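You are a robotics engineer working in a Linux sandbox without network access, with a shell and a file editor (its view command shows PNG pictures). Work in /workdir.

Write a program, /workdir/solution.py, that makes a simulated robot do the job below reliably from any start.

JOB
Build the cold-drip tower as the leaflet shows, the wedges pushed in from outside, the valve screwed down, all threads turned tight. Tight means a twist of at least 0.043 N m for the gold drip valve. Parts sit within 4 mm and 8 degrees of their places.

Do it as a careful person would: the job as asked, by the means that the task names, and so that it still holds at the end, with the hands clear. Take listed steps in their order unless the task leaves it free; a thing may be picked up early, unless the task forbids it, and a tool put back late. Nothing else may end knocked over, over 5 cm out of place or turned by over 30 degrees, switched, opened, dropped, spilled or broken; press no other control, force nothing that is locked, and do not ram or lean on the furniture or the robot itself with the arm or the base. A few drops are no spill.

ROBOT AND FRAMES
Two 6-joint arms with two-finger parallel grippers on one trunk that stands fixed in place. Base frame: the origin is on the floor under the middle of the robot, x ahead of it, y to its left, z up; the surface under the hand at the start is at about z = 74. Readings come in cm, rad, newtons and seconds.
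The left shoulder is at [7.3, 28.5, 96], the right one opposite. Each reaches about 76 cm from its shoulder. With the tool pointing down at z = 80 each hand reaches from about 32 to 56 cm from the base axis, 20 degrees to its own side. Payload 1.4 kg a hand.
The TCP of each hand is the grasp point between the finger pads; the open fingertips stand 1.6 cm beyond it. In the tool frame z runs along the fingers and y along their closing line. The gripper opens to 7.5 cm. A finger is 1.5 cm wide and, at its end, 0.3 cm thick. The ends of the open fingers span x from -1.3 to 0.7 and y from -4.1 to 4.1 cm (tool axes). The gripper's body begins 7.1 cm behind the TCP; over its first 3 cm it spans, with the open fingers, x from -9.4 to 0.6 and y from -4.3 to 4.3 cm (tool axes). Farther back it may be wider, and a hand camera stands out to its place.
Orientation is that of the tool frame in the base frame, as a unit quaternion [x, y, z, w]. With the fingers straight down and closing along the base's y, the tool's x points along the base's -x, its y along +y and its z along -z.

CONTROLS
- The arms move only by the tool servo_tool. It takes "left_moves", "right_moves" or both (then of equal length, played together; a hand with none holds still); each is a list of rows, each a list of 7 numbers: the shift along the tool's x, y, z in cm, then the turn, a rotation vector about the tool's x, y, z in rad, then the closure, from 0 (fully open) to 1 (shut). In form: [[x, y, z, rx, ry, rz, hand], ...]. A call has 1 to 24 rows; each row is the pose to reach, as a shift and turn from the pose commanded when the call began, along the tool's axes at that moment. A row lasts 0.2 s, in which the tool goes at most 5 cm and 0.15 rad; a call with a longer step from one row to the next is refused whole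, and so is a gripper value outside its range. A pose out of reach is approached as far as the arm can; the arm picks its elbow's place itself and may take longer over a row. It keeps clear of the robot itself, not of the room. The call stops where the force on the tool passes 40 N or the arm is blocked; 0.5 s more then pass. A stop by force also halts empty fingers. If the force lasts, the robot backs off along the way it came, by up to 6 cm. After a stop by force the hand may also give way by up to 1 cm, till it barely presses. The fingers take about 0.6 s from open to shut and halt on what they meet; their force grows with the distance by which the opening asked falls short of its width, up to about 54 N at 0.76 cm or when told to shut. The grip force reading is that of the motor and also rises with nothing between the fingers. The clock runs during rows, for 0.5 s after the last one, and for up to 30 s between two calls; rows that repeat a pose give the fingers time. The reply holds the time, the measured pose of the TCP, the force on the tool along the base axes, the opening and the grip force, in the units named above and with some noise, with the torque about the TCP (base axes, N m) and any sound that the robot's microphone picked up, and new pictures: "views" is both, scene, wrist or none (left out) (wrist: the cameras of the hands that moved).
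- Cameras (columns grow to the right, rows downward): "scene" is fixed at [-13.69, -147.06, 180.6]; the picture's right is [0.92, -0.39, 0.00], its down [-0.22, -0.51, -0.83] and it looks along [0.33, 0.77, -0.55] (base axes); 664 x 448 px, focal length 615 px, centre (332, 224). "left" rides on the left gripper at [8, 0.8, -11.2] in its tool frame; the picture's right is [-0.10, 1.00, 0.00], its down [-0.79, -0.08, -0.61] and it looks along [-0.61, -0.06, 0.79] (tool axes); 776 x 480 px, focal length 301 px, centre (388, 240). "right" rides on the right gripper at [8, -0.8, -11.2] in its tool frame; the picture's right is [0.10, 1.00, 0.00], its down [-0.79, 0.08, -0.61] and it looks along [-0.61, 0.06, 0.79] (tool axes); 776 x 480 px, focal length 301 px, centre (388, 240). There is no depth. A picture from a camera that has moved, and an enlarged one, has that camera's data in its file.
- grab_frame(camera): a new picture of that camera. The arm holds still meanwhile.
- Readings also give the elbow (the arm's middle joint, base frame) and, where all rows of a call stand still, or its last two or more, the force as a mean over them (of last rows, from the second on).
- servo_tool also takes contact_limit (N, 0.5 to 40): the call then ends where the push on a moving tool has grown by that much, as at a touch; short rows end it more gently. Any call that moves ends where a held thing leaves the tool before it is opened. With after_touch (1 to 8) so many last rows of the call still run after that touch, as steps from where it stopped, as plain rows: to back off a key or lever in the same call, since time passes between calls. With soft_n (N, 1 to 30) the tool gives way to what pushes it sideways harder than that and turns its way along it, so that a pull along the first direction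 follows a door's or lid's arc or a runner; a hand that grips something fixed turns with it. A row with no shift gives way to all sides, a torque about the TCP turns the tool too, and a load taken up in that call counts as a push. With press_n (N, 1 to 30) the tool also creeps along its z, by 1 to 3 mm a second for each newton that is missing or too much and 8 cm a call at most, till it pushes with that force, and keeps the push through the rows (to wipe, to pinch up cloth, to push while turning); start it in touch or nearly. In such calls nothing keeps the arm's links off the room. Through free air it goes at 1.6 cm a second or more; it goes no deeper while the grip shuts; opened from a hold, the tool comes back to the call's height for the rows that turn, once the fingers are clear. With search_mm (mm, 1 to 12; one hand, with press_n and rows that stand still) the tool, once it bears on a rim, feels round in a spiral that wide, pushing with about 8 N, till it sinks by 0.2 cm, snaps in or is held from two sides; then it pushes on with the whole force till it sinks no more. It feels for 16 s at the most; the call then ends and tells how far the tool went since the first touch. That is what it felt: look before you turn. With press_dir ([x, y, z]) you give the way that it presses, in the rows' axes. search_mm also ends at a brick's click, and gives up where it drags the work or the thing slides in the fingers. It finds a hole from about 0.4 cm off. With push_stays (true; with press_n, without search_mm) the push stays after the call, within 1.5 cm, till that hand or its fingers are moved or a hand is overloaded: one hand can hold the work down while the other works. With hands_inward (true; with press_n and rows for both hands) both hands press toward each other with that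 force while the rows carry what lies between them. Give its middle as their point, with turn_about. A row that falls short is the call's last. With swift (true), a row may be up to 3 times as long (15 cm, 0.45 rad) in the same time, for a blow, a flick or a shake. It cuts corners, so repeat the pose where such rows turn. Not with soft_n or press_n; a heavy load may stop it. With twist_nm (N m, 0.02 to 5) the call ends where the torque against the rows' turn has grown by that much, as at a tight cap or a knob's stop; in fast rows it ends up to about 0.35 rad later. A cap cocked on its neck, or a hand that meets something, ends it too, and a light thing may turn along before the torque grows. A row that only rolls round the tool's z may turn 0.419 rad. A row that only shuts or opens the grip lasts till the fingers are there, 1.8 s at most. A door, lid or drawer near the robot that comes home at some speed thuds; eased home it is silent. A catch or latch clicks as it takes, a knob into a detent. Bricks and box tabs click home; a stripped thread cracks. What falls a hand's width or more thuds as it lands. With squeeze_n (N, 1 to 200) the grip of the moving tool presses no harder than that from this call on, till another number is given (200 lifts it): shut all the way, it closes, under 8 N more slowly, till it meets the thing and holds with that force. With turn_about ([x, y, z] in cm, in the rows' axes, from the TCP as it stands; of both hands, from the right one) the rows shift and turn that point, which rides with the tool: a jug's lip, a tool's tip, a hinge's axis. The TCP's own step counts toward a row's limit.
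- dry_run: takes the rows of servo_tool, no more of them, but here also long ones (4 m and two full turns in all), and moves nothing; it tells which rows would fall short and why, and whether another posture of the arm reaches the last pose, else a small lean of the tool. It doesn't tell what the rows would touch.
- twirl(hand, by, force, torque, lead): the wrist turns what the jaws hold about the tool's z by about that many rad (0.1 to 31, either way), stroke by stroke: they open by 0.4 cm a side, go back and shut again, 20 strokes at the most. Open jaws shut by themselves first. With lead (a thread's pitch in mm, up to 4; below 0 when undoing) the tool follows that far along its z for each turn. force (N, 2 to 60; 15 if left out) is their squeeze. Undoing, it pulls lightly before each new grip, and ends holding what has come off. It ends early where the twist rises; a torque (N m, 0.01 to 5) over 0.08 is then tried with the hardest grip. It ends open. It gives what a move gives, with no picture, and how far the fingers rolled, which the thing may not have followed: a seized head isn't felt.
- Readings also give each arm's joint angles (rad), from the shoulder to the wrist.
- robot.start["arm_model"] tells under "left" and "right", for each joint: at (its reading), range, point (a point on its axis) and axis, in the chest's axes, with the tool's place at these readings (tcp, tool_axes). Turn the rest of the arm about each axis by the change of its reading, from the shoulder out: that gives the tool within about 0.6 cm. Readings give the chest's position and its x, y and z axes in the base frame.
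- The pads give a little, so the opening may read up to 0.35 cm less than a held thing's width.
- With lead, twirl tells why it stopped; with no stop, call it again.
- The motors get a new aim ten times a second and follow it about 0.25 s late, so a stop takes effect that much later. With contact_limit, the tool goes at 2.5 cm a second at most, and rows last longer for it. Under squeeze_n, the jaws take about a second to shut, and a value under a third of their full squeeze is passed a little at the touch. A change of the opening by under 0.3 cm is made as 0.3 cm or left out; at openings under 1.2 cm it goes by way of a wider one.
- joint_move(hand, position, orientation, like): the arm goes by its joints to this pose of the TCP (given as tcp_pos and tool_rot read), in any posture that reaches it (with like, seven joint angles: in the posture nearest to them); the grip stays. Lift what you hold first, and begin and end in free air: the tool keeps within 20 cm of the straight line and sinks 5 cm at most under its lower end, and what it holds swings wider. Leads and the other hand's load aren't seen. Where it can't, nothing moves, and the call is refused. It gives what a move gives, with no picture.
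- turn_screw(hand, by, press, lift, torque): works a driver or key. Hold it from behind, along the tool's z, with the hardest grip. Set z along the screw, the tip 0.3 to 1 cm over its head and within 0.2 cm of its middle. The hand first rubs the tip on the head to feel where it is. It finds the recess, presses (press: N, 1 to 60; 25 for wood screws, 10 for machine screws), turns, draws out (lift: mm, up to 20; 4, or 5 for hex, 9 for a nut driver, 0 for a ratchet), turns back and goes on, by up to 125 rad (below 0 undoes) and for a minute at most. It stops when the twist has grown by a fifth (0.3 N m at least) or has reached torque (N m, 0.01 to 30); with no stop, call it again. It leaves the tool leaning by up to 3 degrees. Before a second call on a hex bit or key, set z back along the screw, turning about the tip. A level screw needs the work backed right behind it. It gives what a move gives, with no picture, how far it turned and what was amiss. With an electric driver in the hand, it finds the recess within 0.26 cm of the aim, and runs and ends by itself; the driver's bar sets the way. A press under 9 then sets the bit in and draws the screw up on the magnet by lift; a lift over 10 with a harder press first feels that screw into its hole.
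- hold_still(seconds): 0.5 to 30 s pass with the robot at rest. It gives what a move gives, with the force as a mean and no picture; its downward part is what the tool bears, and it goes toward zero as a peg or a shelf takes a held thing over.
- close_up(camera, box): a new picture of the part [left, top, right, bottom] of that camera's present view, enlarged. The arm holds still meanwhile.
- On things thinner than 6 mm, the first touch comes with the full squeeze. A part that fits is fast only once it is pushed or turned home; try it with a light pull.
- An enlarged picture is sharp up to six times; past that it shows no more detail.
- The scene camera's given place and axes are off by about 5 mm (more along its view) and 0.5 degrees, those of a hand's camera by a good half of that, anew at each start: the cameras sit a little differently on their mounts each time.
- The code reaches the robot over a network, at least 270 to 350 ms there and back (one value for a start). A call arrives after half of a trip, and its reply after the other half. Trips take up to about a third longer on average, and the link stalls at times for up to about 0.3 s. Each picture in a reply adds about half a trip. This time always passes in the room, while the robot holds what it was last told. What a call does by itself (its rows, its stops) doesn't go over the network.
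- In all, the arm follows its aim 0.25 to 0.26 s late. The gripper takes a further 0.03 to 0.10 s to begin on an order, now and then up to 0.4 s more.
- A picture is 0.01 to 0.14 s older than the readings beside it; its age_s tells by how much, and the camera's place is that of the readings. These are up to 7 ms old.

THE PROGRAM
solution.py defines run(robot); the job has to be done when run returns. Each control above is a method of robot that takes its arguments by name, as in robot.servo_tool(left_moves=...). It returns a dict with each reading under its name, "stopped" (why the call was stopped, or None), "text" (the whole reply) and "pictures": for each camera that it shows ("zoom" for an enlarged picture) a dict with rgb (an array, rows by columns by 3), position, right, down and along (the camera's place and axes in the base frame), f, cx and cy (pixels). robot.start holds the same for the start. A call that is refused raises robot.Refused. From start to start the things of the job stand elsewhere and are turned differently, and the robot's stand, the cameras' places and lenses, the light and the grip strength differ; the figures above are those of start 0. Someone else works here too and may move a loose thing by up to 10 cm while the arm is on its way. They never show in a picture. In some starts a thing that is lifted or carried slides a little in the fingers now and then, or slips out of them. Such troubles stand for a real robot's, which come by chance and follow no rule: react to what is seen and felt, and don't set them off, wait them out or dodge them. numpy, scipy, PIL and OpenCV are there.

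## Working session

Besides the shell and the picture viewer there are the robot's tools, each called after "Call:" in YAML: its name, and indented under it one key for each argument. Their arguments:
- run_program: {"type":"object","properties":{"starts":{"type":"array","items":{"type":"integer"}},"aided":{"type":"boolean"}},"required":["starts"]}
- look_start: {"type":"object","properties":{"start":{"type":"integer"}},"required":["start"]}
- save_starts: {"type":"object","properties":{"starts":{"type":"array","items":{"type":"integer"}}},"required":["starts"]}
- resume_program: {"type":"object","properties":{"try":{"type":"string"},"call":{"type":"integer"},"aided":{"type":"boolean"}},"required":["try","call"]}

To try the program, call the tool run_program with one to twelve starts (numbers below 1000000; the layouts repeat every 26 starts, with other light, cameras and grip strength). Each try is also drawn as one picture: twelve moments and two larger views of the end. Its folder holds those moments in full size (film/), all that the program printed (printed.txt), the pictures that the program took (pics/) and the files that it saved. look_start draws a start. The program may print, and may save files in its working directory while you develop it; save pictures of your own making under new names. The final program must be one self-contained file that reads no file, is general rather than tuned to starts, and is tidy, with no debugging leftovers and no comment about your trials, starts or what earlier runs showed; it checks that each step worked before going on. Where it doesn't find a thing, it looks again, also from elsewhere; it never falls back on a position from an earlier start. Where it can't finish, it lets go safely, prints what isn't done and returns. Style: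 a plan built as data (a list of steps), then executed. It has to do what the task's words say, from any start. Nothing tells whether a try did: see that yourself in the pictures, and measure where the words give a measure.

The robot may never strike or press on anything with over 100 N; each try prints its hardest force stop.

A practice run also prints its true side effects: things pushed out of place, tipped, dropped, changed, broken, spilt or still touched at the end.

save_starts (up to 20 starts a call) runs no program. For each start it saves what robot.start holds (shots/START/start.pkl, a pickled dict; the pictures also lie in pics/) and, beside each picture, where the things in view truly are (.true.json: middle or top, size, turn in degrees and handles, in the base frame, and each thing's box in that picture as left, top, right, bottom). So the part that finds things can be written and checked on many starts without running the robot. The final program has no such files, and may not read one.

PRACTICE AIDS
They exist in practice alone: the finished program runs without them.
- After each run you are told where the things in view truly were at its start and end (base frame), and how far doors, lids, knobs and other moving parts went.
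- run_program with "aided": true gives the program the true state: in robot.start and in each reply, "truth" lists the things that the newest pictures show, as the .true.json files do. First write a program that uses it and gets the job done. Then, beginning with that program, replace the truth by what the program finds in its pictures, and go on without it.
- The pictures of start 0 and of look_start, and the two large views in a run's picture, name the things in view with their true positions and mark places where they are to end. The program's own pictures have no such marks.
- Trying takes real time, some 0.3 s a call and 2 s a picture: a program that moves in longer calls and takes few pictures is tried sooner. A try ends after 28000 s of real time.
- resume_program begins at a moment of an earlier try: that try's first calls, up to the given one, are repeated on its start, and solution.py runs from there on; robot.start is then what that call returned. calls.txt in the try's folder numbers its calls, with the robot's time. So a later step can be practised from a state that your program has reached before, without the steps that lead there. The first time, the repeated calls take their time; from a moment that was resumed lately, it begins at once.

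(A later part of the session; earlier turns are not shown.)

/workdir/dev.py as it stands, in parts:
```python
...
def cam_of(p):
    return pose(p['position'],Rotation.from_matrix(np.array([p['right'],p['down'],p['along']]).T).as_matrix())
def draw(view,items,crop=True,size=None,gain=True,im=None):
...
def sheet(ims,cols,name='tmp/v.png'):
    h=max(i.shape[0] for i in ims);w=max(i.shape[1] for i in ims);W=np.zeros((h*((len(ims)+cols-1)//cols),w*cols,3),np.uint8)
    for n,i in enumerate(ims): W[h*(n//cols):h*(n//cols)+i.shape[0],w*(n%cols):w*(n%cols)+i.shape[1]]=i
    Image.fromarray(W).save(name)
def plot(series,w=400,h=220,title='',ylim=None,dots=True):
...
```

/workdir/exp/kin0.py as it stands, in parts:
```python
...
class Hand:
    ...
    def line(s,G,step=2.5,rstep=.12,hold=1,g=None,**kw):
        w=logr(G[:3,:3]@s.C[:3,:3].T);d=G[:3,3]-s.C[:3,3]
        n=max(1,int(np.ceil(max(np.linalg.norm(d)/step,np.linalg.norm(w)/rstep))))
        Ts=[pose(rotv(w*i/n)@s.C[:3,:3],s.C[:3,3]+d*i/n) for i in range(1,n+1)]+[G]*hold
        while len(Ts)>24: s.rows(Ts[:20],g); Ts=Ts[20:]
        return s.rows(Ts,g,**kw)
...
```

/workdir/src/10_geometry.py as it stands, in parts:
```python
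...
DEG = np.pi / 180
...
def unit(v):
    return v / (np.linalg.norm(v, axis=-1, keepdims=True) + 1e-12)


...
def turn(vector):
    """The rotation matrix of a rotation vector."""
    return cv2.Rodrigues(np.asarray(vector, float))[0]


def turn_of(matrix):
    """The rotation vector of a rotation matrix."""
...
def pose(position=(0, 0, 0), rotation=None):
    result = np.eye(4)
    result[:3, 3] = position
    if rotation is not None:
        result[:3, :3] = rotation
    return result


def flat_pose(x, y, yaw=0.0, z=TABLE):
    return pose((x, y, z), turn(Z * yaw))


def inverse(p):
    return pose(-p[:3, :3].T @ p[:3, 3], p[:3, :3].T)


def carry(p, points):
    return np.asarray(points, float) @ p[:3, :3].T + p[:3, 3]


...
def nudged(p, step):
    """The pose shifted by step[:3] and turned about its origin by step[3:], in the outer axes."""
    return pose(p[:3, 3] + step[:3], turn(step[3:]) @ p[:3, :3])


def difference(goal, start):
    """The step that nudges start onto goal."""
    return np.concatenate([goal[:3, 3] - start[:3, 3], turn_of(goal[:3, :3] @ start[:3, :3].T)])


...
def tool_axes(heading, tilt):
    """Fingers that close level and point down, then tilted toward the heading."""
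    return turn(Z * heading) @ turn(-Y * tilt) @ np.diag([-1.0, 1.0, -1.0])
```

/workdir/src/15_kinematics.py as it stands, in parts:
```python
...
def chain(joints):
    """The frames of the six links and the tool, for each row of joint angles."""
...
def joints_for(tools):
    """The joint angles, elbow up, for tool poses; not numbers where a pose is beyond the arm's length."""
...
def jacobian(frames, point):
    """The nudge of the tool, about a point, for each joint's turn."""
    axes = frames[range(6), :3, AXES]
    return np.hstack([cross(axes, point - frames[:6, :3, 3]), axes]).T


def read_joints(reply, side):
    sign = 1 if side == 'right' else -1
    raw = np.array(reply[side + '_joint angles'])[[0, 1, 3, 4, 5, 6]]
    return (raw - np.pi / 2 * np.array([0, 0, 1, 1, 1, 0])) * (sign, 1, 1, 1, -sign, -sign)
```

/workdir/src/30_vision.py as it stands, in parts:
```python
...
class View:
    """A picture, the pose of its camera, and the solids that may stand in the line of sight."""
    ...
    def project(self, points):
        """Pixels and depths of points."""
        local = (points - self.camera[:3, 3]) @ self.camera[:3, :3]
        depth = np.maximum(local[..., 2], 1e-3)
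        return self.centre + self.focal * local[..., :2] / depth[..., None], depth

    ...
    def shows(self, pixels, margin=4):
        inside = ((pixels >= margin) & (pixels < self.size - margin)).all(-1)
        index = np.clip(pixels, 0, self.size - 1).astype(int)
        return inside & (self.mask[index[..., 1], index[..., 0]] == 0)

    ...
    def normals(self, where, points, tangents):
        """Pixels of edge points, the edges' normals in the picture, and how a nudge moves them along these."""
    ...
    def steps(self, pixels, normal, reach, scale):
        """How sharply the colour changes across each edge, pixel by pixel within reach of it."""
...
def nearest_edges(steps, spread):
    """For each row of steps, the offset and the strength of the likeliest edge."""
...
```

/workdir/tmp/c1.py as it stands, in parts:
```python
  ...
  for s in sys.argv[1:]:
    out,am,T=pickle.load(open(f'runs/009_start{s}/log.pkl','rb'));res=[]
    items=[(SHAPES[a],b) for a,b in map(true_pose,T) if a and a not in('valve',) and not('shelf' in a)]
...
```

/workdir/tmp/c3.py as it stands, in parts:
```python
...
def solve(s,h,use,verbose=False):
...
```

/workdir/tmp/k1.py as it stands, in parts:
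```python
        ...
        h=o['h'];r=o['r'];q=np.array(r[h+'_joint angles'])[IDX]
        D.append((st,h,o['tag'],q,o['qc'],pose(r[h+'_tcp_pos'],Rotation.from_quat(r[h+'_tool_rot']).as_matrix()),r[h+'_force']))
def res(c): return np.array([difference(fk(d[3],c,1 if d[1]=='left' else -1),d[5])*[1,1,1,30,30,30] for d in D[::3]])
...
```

```bash
cd /workdir && cat > exp/e8.py <<'E'
def run(robot):
    S={'right':pose((6,-30,96)),'left':pose((6,30,96))};aim={h:read_joints(robot.start,h) for h in S}
    def ik(x,y,z,t=20,h='right'): return joints_for(inverse(S[h])@pose((x,y,z),tool_axes(20*DEG,t*DEG)))
    def send(Q,h='right'):
        F=chain(np.vstack([aim[h],Q]))[:,6]; D=inverse(F[0])@F[1:]; aim[h]=Q[-1]
        r=robot.servo_tool(**{h+'_moves':[[*map(float,d[:3,3]),*map(float,turn_of(d[:3,:3])),1.0] for d in D]});print(r[h+'_tcp_pos'],r['stopped'],np.round((aim[h]-read_joints(r,h))*1000),r['text'].split(']]')[-1]);return r
    r=send(np.linspace(aim['right'],ik(31.5,-4.5,84),24));aim['right']=read_joints(r,'right')
    send(np.linspace(aim['left'],ik(30,35,97,h='left'),24),'left')
    send(np.linspace(aim['right'],ik(31.5,-4.5,84),24))
    send(np.array([ik(31.5,-4.5,z) for z in np.linspace(83,75.8,10)]))
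    send(np.array([ik(x,-4.5,75.9) for x in np.linspace(32,48,20)]))
    send(np.array([ik(47,-4.5,z) for z in np.linspace(77,90,10)]))
E
cat src/10_geometry.py src/15_kinematics.py exp/e8.py > solution.py
```

```text
(no output)
```

Call:
run_program:
  starts: [0]

```text
start 0: the program ran to its end; ended at 27 s after 6 calls; force stops 0; side effects: none; picture: runs/015_start0/film.png
truly, at the start (base frame, cm): walnut tower base middle [41.1, -10.5, 75.0], turned -86.0 degrees; walnut upright middle [51.2, 18.8, 86.3], turned -83.0 degrees; bamboo wedge middle [30.2, 1.9, 74.9], turned -21.0 degrees; walnut upright middle [52.2, 9.9, 86.3], turned -83.0 degrees; bamboo wedge middle [28.6, -9.2, 74.9], turned -147.0 degrees; short walnut shelf middle [29.6, 19.9, 75.8], turned -99.0 degrees; long walnut shelf middle [38.5, 18.5, 75.8], turned -99.0 degrees; gold drip dish middle [27.1, -26.9, 74.7], turned -69.0 degrees; small glass carafe middle [58.2, -38.7, 77.1], turned 125.0 degrees; white carafe collar middle [43.8, -56.0, 74.9], turned -94.0 degrees; short brewing glass middle [58.2, -18.3, 76.6], turned 128.0 degrees; steel tea basket middle [23.1, -36.3, 76.3], turned -24.0 degrees; white drip spreader middle [47.8, -38.4, 75.0], turned -154.0 degrees; tall blue water glass middle [47.4, -28.7, 77.7], turned -14.0 degrees; round walnut lid middle [26.1, -46.2, 74.8], turned -21.0 degrees; gold drip valve middle [38.3, -31.4, 74.8], turned -129.0 degrees
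truly, at the end (base frame, cm): walnut tower base middle [51.8, -12.6, 75.0], turned -102.0 degrees; walnut upright middle [51.2, 18.8, 86.3], turned -83.0 degrees; bamboo wedge middle [30.2, 1.9, 74.9], turned -21.0 degrees; walnut upright middle [52.2, 9.9, 86.3], turned -83.0 degrees; bamboo wedge middle [28.6, -9.2, 74.9], turned -147.0 degrees; short walnut shelf middle [29.6, 19.9, 75.8], turned -99.0 degrees; long walnut shelf middle [38.5, 18.5, 75.8], turned -99.0 degrees; gold drip dish middle [27.1, -26.9, 74.7], turned -69.0 degrees; small glass carafe middle [58.2, -38.7, 77.1], turned 125.0 degrees; white carafe collar middle [43.8, -56.0, 74.9], turned -94.0 degrees; short brewing glass middle [58.2, -18.3, 76.6], turned 128.0 degrees; steel tea basket middle [23.1, -36.3, 76.3], turned -24.0 degrees; white drip spreader middle [47.8, -38.4, 75.0], turned -154.0 degrees; tall blue water glass middle [47.4, -28.7, 77.7], turned -14.0 degrees; round walnut lid middle [26.1, -46.2, 74.8], turned -21.0 degrees; gold drip valve middle [38.3, -31.4, 74.8], turned -129.0 degrees
[34.38, -12.0, 88.79] None [ 226.   97.   92. -262.  -52. -143.] 
[30.0, 34.62, 97.0] None [  6. -24.  21. -27.  10. -15.] 
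[31.63, -4.23, 84.07] None [-1. -6. 12. -2. -5. -0.] 
[31.64, -4.12, 75.87] None [ -4.  -9.  20. -13.  -3.   4.] 
[46.75, -4.19, 75.78] None [-12.  10. -21. -16. -13.  27.] 
[46.95, -4.3, 87.38] None [ -2. -42. -28.  46.  -2.  11.]
```

```bash
cd /workdir
python3 - <<'E'
exec(open('/workdir/dev.py').read())
out,am,T=pickle.load(open('runs/009_start8/log.pkl','rb'))
g=[o for o in out if o['tag'].startswith('g') and o['h']=='right'];print([(o['tag'],o['r']['right_width'],o['pic']['f']) for o in g])
f=lambda o:(np.clip(o['pic']['rgb']/200,0,1)**.55*255).astype(np.uint8)
w=[o for o in g if not o['tag'].startswith('gz')];z=[o for o in g if o['tag'].startswith('gz')]
sheet([f(w[0]),f(w[2]),f(z[1]),f(z[3])],2)
E
```

```text
[('g0', 7.49, 300.6), ('gz0', 7.49, 897.1), ('g0.3', 5.28, 300.6), ('gz0.3', 5.28, 897.1), ('g0.6', 3.01, 300.6), ('gz0.6', 3.01, 897.1), ('g0.85', 1.08, 300.6), ('gz0.85', 1.08, 897.1), ('g1', 0.0, 300.6), ('gz1', 0.0, 897.1), ('g0', 7.49, 300.6), ('gz0', 7.49, 897.1)]
```

View /workdir/tmp/v.png

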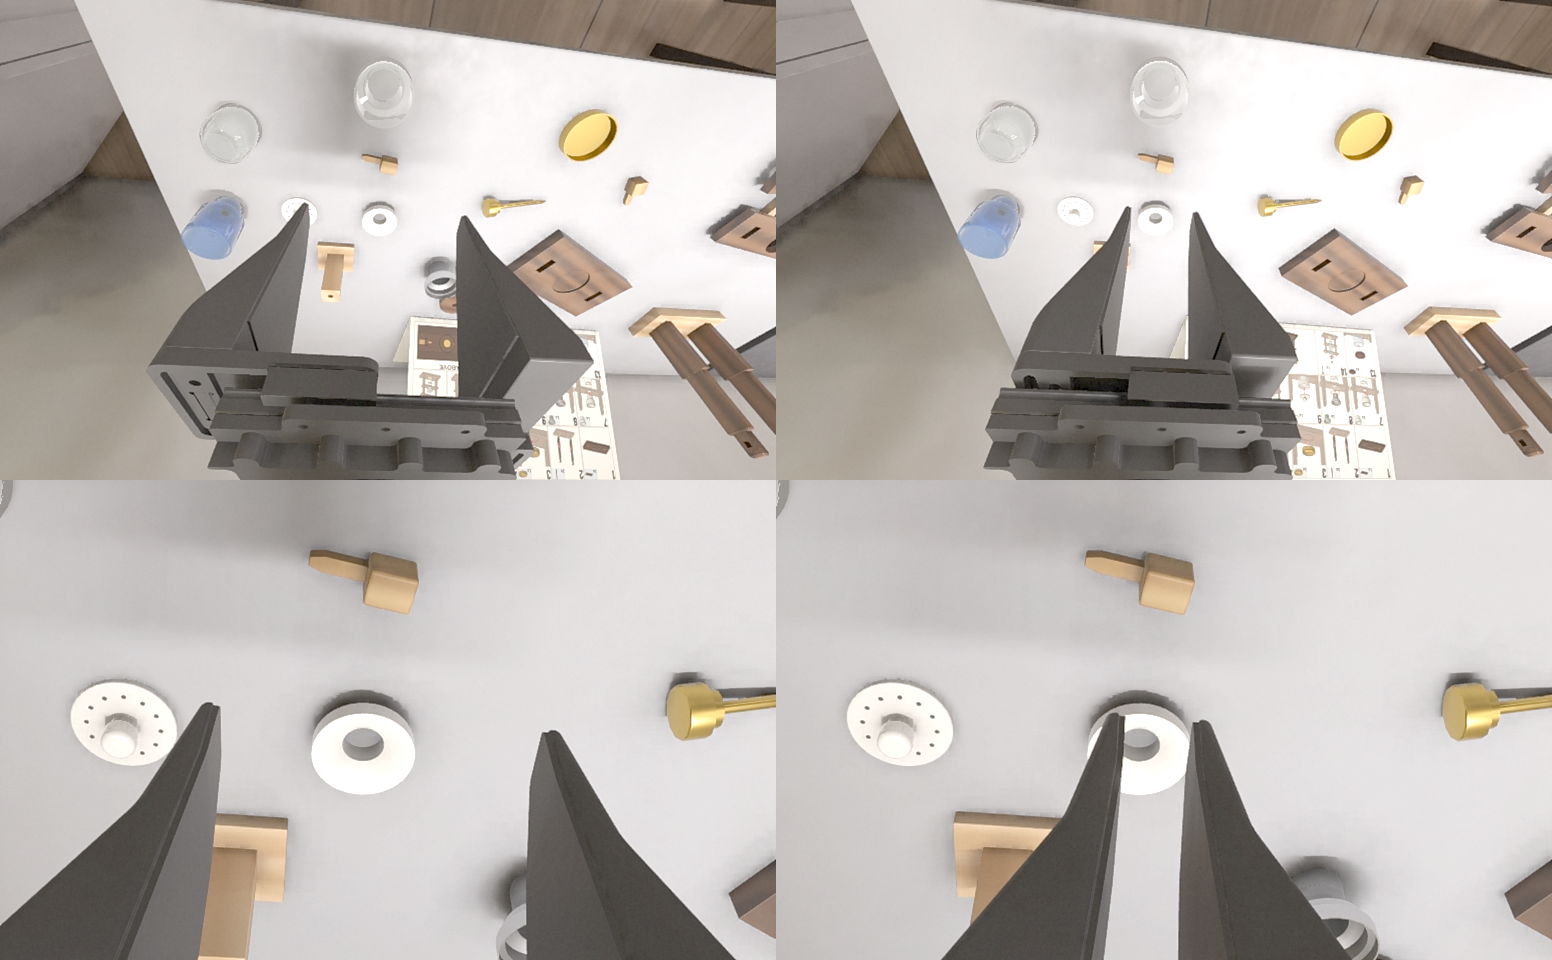

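```bash
cd /workdir && cat > tmp/f2.py <<'E'
exec(open('/workdir/dev.py').read())
from scipy.optimize import least_squares
def nominal(side):
    s=1 if side=='left' else -1
    d=pickle.load(open('shots/0/start.pkl','rb'));Ms=[]
    for k in list(range(20)):
        d=pickle.load(open(f'shots/{k}/start.pkl','rb'));T=pose(d[side+'_tcp_pos'],Rotation.from_quat(d[side+'_tool_rot']).as_matrix());Ms.append(inverse(T)@cam_of(d['pictures'][side]))
    M=pose(np.mean([m[:3,3] for m in Ms],0),Rotation.from_matrix([m[:3,:3] for m in Ms]).mean().as_matrix());print(side,M[:3,3],turn_of(M[:3,:3]).round(4).tolist(),np.std([difference(m,M) for m in Ms],0));return M
M0={h:nominal(h) for h in('left','right')}
V=[]
for s in (8,12,7,34):
    out,am,T=pickle.load(open(f'runs/009_start{s}/log.pkl','rb'))
    for h in('right','left'):
        for o in [o for o in out if o['tag'].startswith('g') and o['h']==h][:8]: V.append(((s,h),View(o['pic'],M0[h]),o['r'][h+'_width']))
keys=sorted({v[0] for v in V})
p0=np.array([.3,.72,-.9,2.5,-4.9,2.9,-6.8,-.45,-.9,1.2,-5.5,-3.8,0.,0.])
def lines(p):
    o=[(.65,p[0],1.6),(.65,p[1],p[2]),(.65,p[3],p[4]),(.65,p[5],p[6])];i=[(.65,p[12],1.6),(p[7],p[12],1.6),(p[8],p[12],p[9]),(p[10],p[13],p[11])]
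    return np.array(list(zip(o,o[1:]))+list(zip(i,i[1:]))+[(o[0],i[0])])
N=[20,24,8,6,4,30,3]
def pts(p,w):
    L=lines(p);P=np.vstack([a+np.outer((np.arange(n)+1)/(n+1),b-a) for (a,b),n in zip(L,N)]);D=np.vstack([np.tile(unit(b-a),(n,1)) for (a,b),n in zip(L,N)]);P=P+[0,w/2,0]
    return np.vstack([P,P*[1,-1,1]]),np.vstack([D,D*[1,-1,1]])
x=np.r_[p0,np.zeros(6*len(keys))];n=len(p0)
def cam(x,k): i=keys.index(k);return nudged(M0[k[1]],x[n+6*i:n+6*i+6])
for spread in (20,14,10,7,5,3,2,1.5,1.5):
    obs=[]
    for k,v,w in V:
        v.camera=cam(x,k);P,D=pts(x,w);px,nr,_=v.normals(np.eye(4),P,D);sp=max(1.5,spread*v.focal/900);sc=2**int(np.clip(np.log2(sp/2.5),0,3))
        st=v.steps(px,nr,int(2*sp/sc)+1,sc);o,s=nearest_edges(np.maximum(st-4,0),sp/sc);obs.append((px+nr*o[:,None]*sc,nr,v.shows(px)*(s>3)/sp))
    def res(x):
        r=[]
        for (k,v,w),(t,nr,wt) in zip(V,obs):
            v.camera=cam(x,k);r.append(((v.project(pts(x,w)[0])[0]-t)*nr).sum(1)*wt*2)
        return np.concatenate(r)
    r=res(x);J=np.array([(res(x+1e-4*e)-r)/1e-4 for e in np.eye(len(x))]).T;pr=1/np.r_[[.5]*12,.01,.01,([.3]*3+[.005]*3)*len(keys)]**2*10;d=0*x
    for it in range(5):
        w=1/(1+(r+J@d)**2)**2;d=-np.linalg.solve(J.T@(J*w[:,None])+np.diag(pr),J.T@(w*r)+pr*(x-np.r_[p0,np.zeros(6*len(keys))]))
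    x=x+d
print(x[:n]);print((x[n:].reshape(-1,6)*[1,1,1,1000,1000,1000]).round(2),np.median(np.abs(r[r!=0]))*.75)
ims=[]
for k,v,w in [V[0],V[3],V[12],V[15]]:
    v.camera=cam(x,k);im=(np.clip(v.rgb/200,0,1)**.55*255).astype(np.uint8)
    for u in v.project(pts(x,w)[0])[0]:cv2.circle(im,tuple((u*16).astype(int).tolist()),16,(255,0,0),-1,cv2.LINE_AA,4)
    ims.append(im[150:,100:700])
sheet(ims,2)
E
python3 tmp/f2.py
```

```text
left [  8.007   0.803 -11.147] [-0.4966, -0.5475, 1.6012] [0.016 0.019 0.02  0.001 0.001 0.001]
right [  7.952  -0.809 -11.139] [-0.5333, -0.4837, 1.4152] [0.015 0.02  0.014 0.001 0.001 0.001]
[ 0.276  0.759 -1.125  2.511 -5.331  2.503 -6.804 -0.423 -1.441  0.577 -4.542 -4.349  0.005  0.014]
[[-0.19 -0.09  0.34 -0.12  3.   -1.94]
 [-0.51 -0.1   0.38 -3.55 -1.41  0.23]
 [-0.03  0.14 -0.13 -0.82  5.7   2.37]
 [ 0.46  0.06  0.2  -5.54  0.07  0.58]
 [ 0.63 -0.14 -0.21 -2.98  0.5   1.72]
 [-0.13  0.05 -0.1   2.56 -2.35  3.3 ]
 [ 0.08 -0.05  0.   -2.46 -0.2   1.7 ]
 [ 0.4   0.16 -0.68 -3.91 -1.2   1.88]] 0.2462770119294675
```

View /workdir/tmp/v.png

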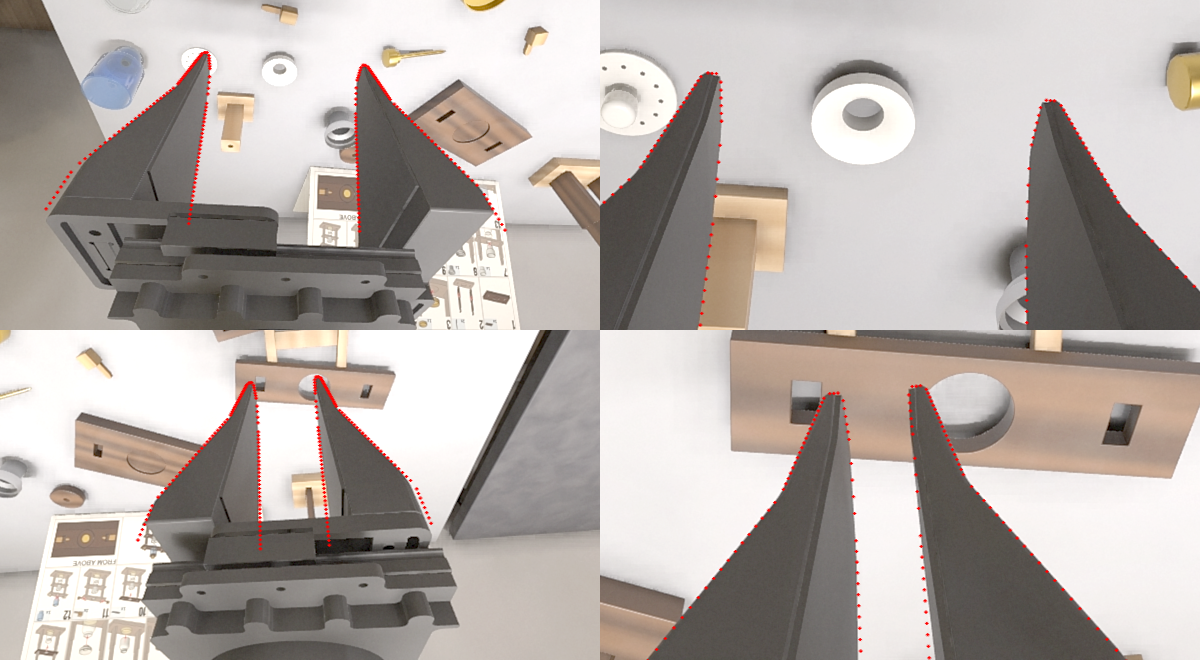

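```bash
cd /workdir
cat > tmp/r3.py <<'E'
exec(open('/workdir/dev.py').read())
def calviews(s):
    out,am,T=pickle.load(open(f'runs/009_start{s}/log.pkl','rb'));res,_,_=pickle.load(open(f'tmp/cal{s}.pkl','rb'))
    return [View(out[o['i']]['pic'],o['C']) for o in res if o['sup']>.6 and o['n']>500],T
def rectify(V,P0,ux,uy,w,h,res=.05,best=5):
    g=P0+ux*(np.arange(int(w/res))*res)[None,:,None]+uy*(np.arange(int(h/res))*res)[:,None,None];I=[]
    for v in V:
        cv2.fillPoly(v.mask,[np.array([[290,190],[300,350],[455,350],[455,195],[480,195],[620,350],[620,480],[130,480],[140,350]])],1)
        px,d=v.project(g);ok=v.shows(px)&(d>1);im=cv2.remap(v.rgb,px.astype(np.float32),None,cv2.INTER_CUBIC).astype(float);im[~ok]=np.nan;I.append((ok.mean()/d.mean(),im))
    I.sort(key=lambda x:-x[0]);im=np.nan_to_num(np.nanmedian([i[1] for i in I[:best]],0));im=(np.clip(im/220,0,1)**.7*255).astype(np.uint8)
    for k in range(0,int(max(w,h)),2):
        cv2.line(im,(int(k/res),0),(int(k/res),6),(255,0,0));cv2.line(im,(0,int(k/res)),(6,int(k/res)),(255,0,0))
    return im
if __name__=='__main__':
  import warnings;warnings.simplefilter('ignore');ims=[]
  V,T=calviews(7);u=[t for t in T if 'upright' in t['name']];c=np.mean([t['centre'] for t in u],0);R=turn(Z*u[0]['yaw']*DEG)
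  ims.append(rectify(V,np.r_[c[:2],76]-10*R[:,0]+10*R[:,1],R[:,0],-R[:,1],20,20))
  ims.append(rectify(V,np.array([22,24,75.2]),-Y,X,24,24,.06)[:, ::1])
  sc=[]
  for v in V:
    px,d=v.project(np.array([[75,-20,80],[75,15,80],[82,-20,104],[82,15,104.]]));sc.append(v.shows(px,-40).sum())
  o=np.argsort(sc)[::-1][:2];print(np.array(sc)[o],o)
  sheet(ims,2,'tmp/r.png');sheet([draw(V[i],[],crop=False) for i in o],2)
  A=np.array(Image.open('tmp/r.png'));B=np.array(Image.open('tmp/v.png'));sheet([A,B],1)
E
python3 tmp/r3.py
```

```text
[3 3] [21 29]
```

View /workdir/tmp/v.png

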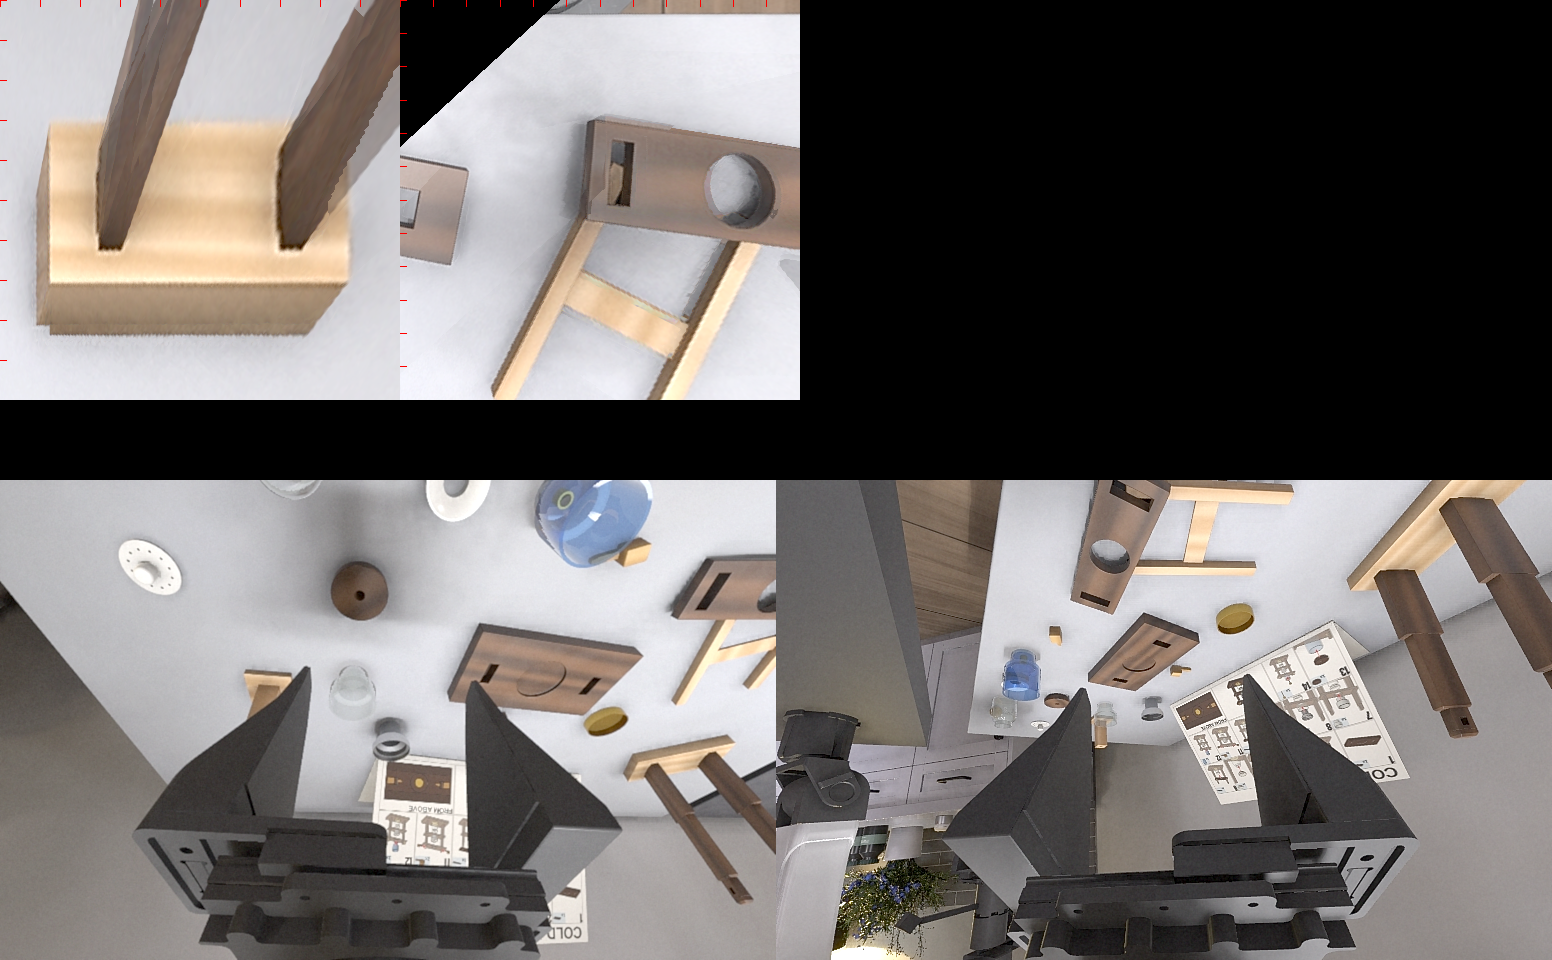

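```bash
cd /workdir && python3 - <<'E'
exec(open('/workdir/dev.py').read())
from scipy.optimize import least_squares
C={8:np.array([(1569,1048),(1733,1063),(1747,954),(1561,939)])-(1328,896),5:np.array([(1578,625),(1731,595),(1727,490),(1554,519)])-(1328,448),1:np.array([(958,137),(1100,169),(1131,75),(969,27)])-(664,0),7:np.array([(865,1105),(989,1011),(938,926),(792,1028)])-(664,896),4:np.array([(896,659),(1032,582),(996,478),(842,568)])-(664,448)}
for s,c in C.items():
    p=pickle.load(open(f'shots/{s}/start.pkl','rb'))['pictures']['scene'];v=View(p,cam_of(p))
    def P(x):
        w,h,l=x[3:];return carry(flat_pose(*x[:3]),[(0,w/2,0),(0,-w/2,0),(h*np.sin(l),-w/2,h*np.cos(l)),(h*np.sin(l),w/2,h*np.cos(l))])
    r=least_squares(lambda x:(v.project(P(x))[0]-c).ravel(),[65,0,0,36,28,.3]);print(s,r.x,np.abs(r.fun).max())
E
```

```text
8 [75.138 -0.925 -0.045 42.002 29.817  0.561] 1.399537838103754
5 [ 68.733 -25.04   -0.102  42.383  30.134   0.536] 0.5927388624397167
1 [ 60.246 -15.464   0.046  41.404  32.326   0.481] 3.510180886859331
7 [ 70.201 -12.067  -0.141  43.408  25.826   0.849] 2.4247035392278065
4 [66.758 -8.991  0.083 43.353 29.169  0.604] 3.208284036675849
```

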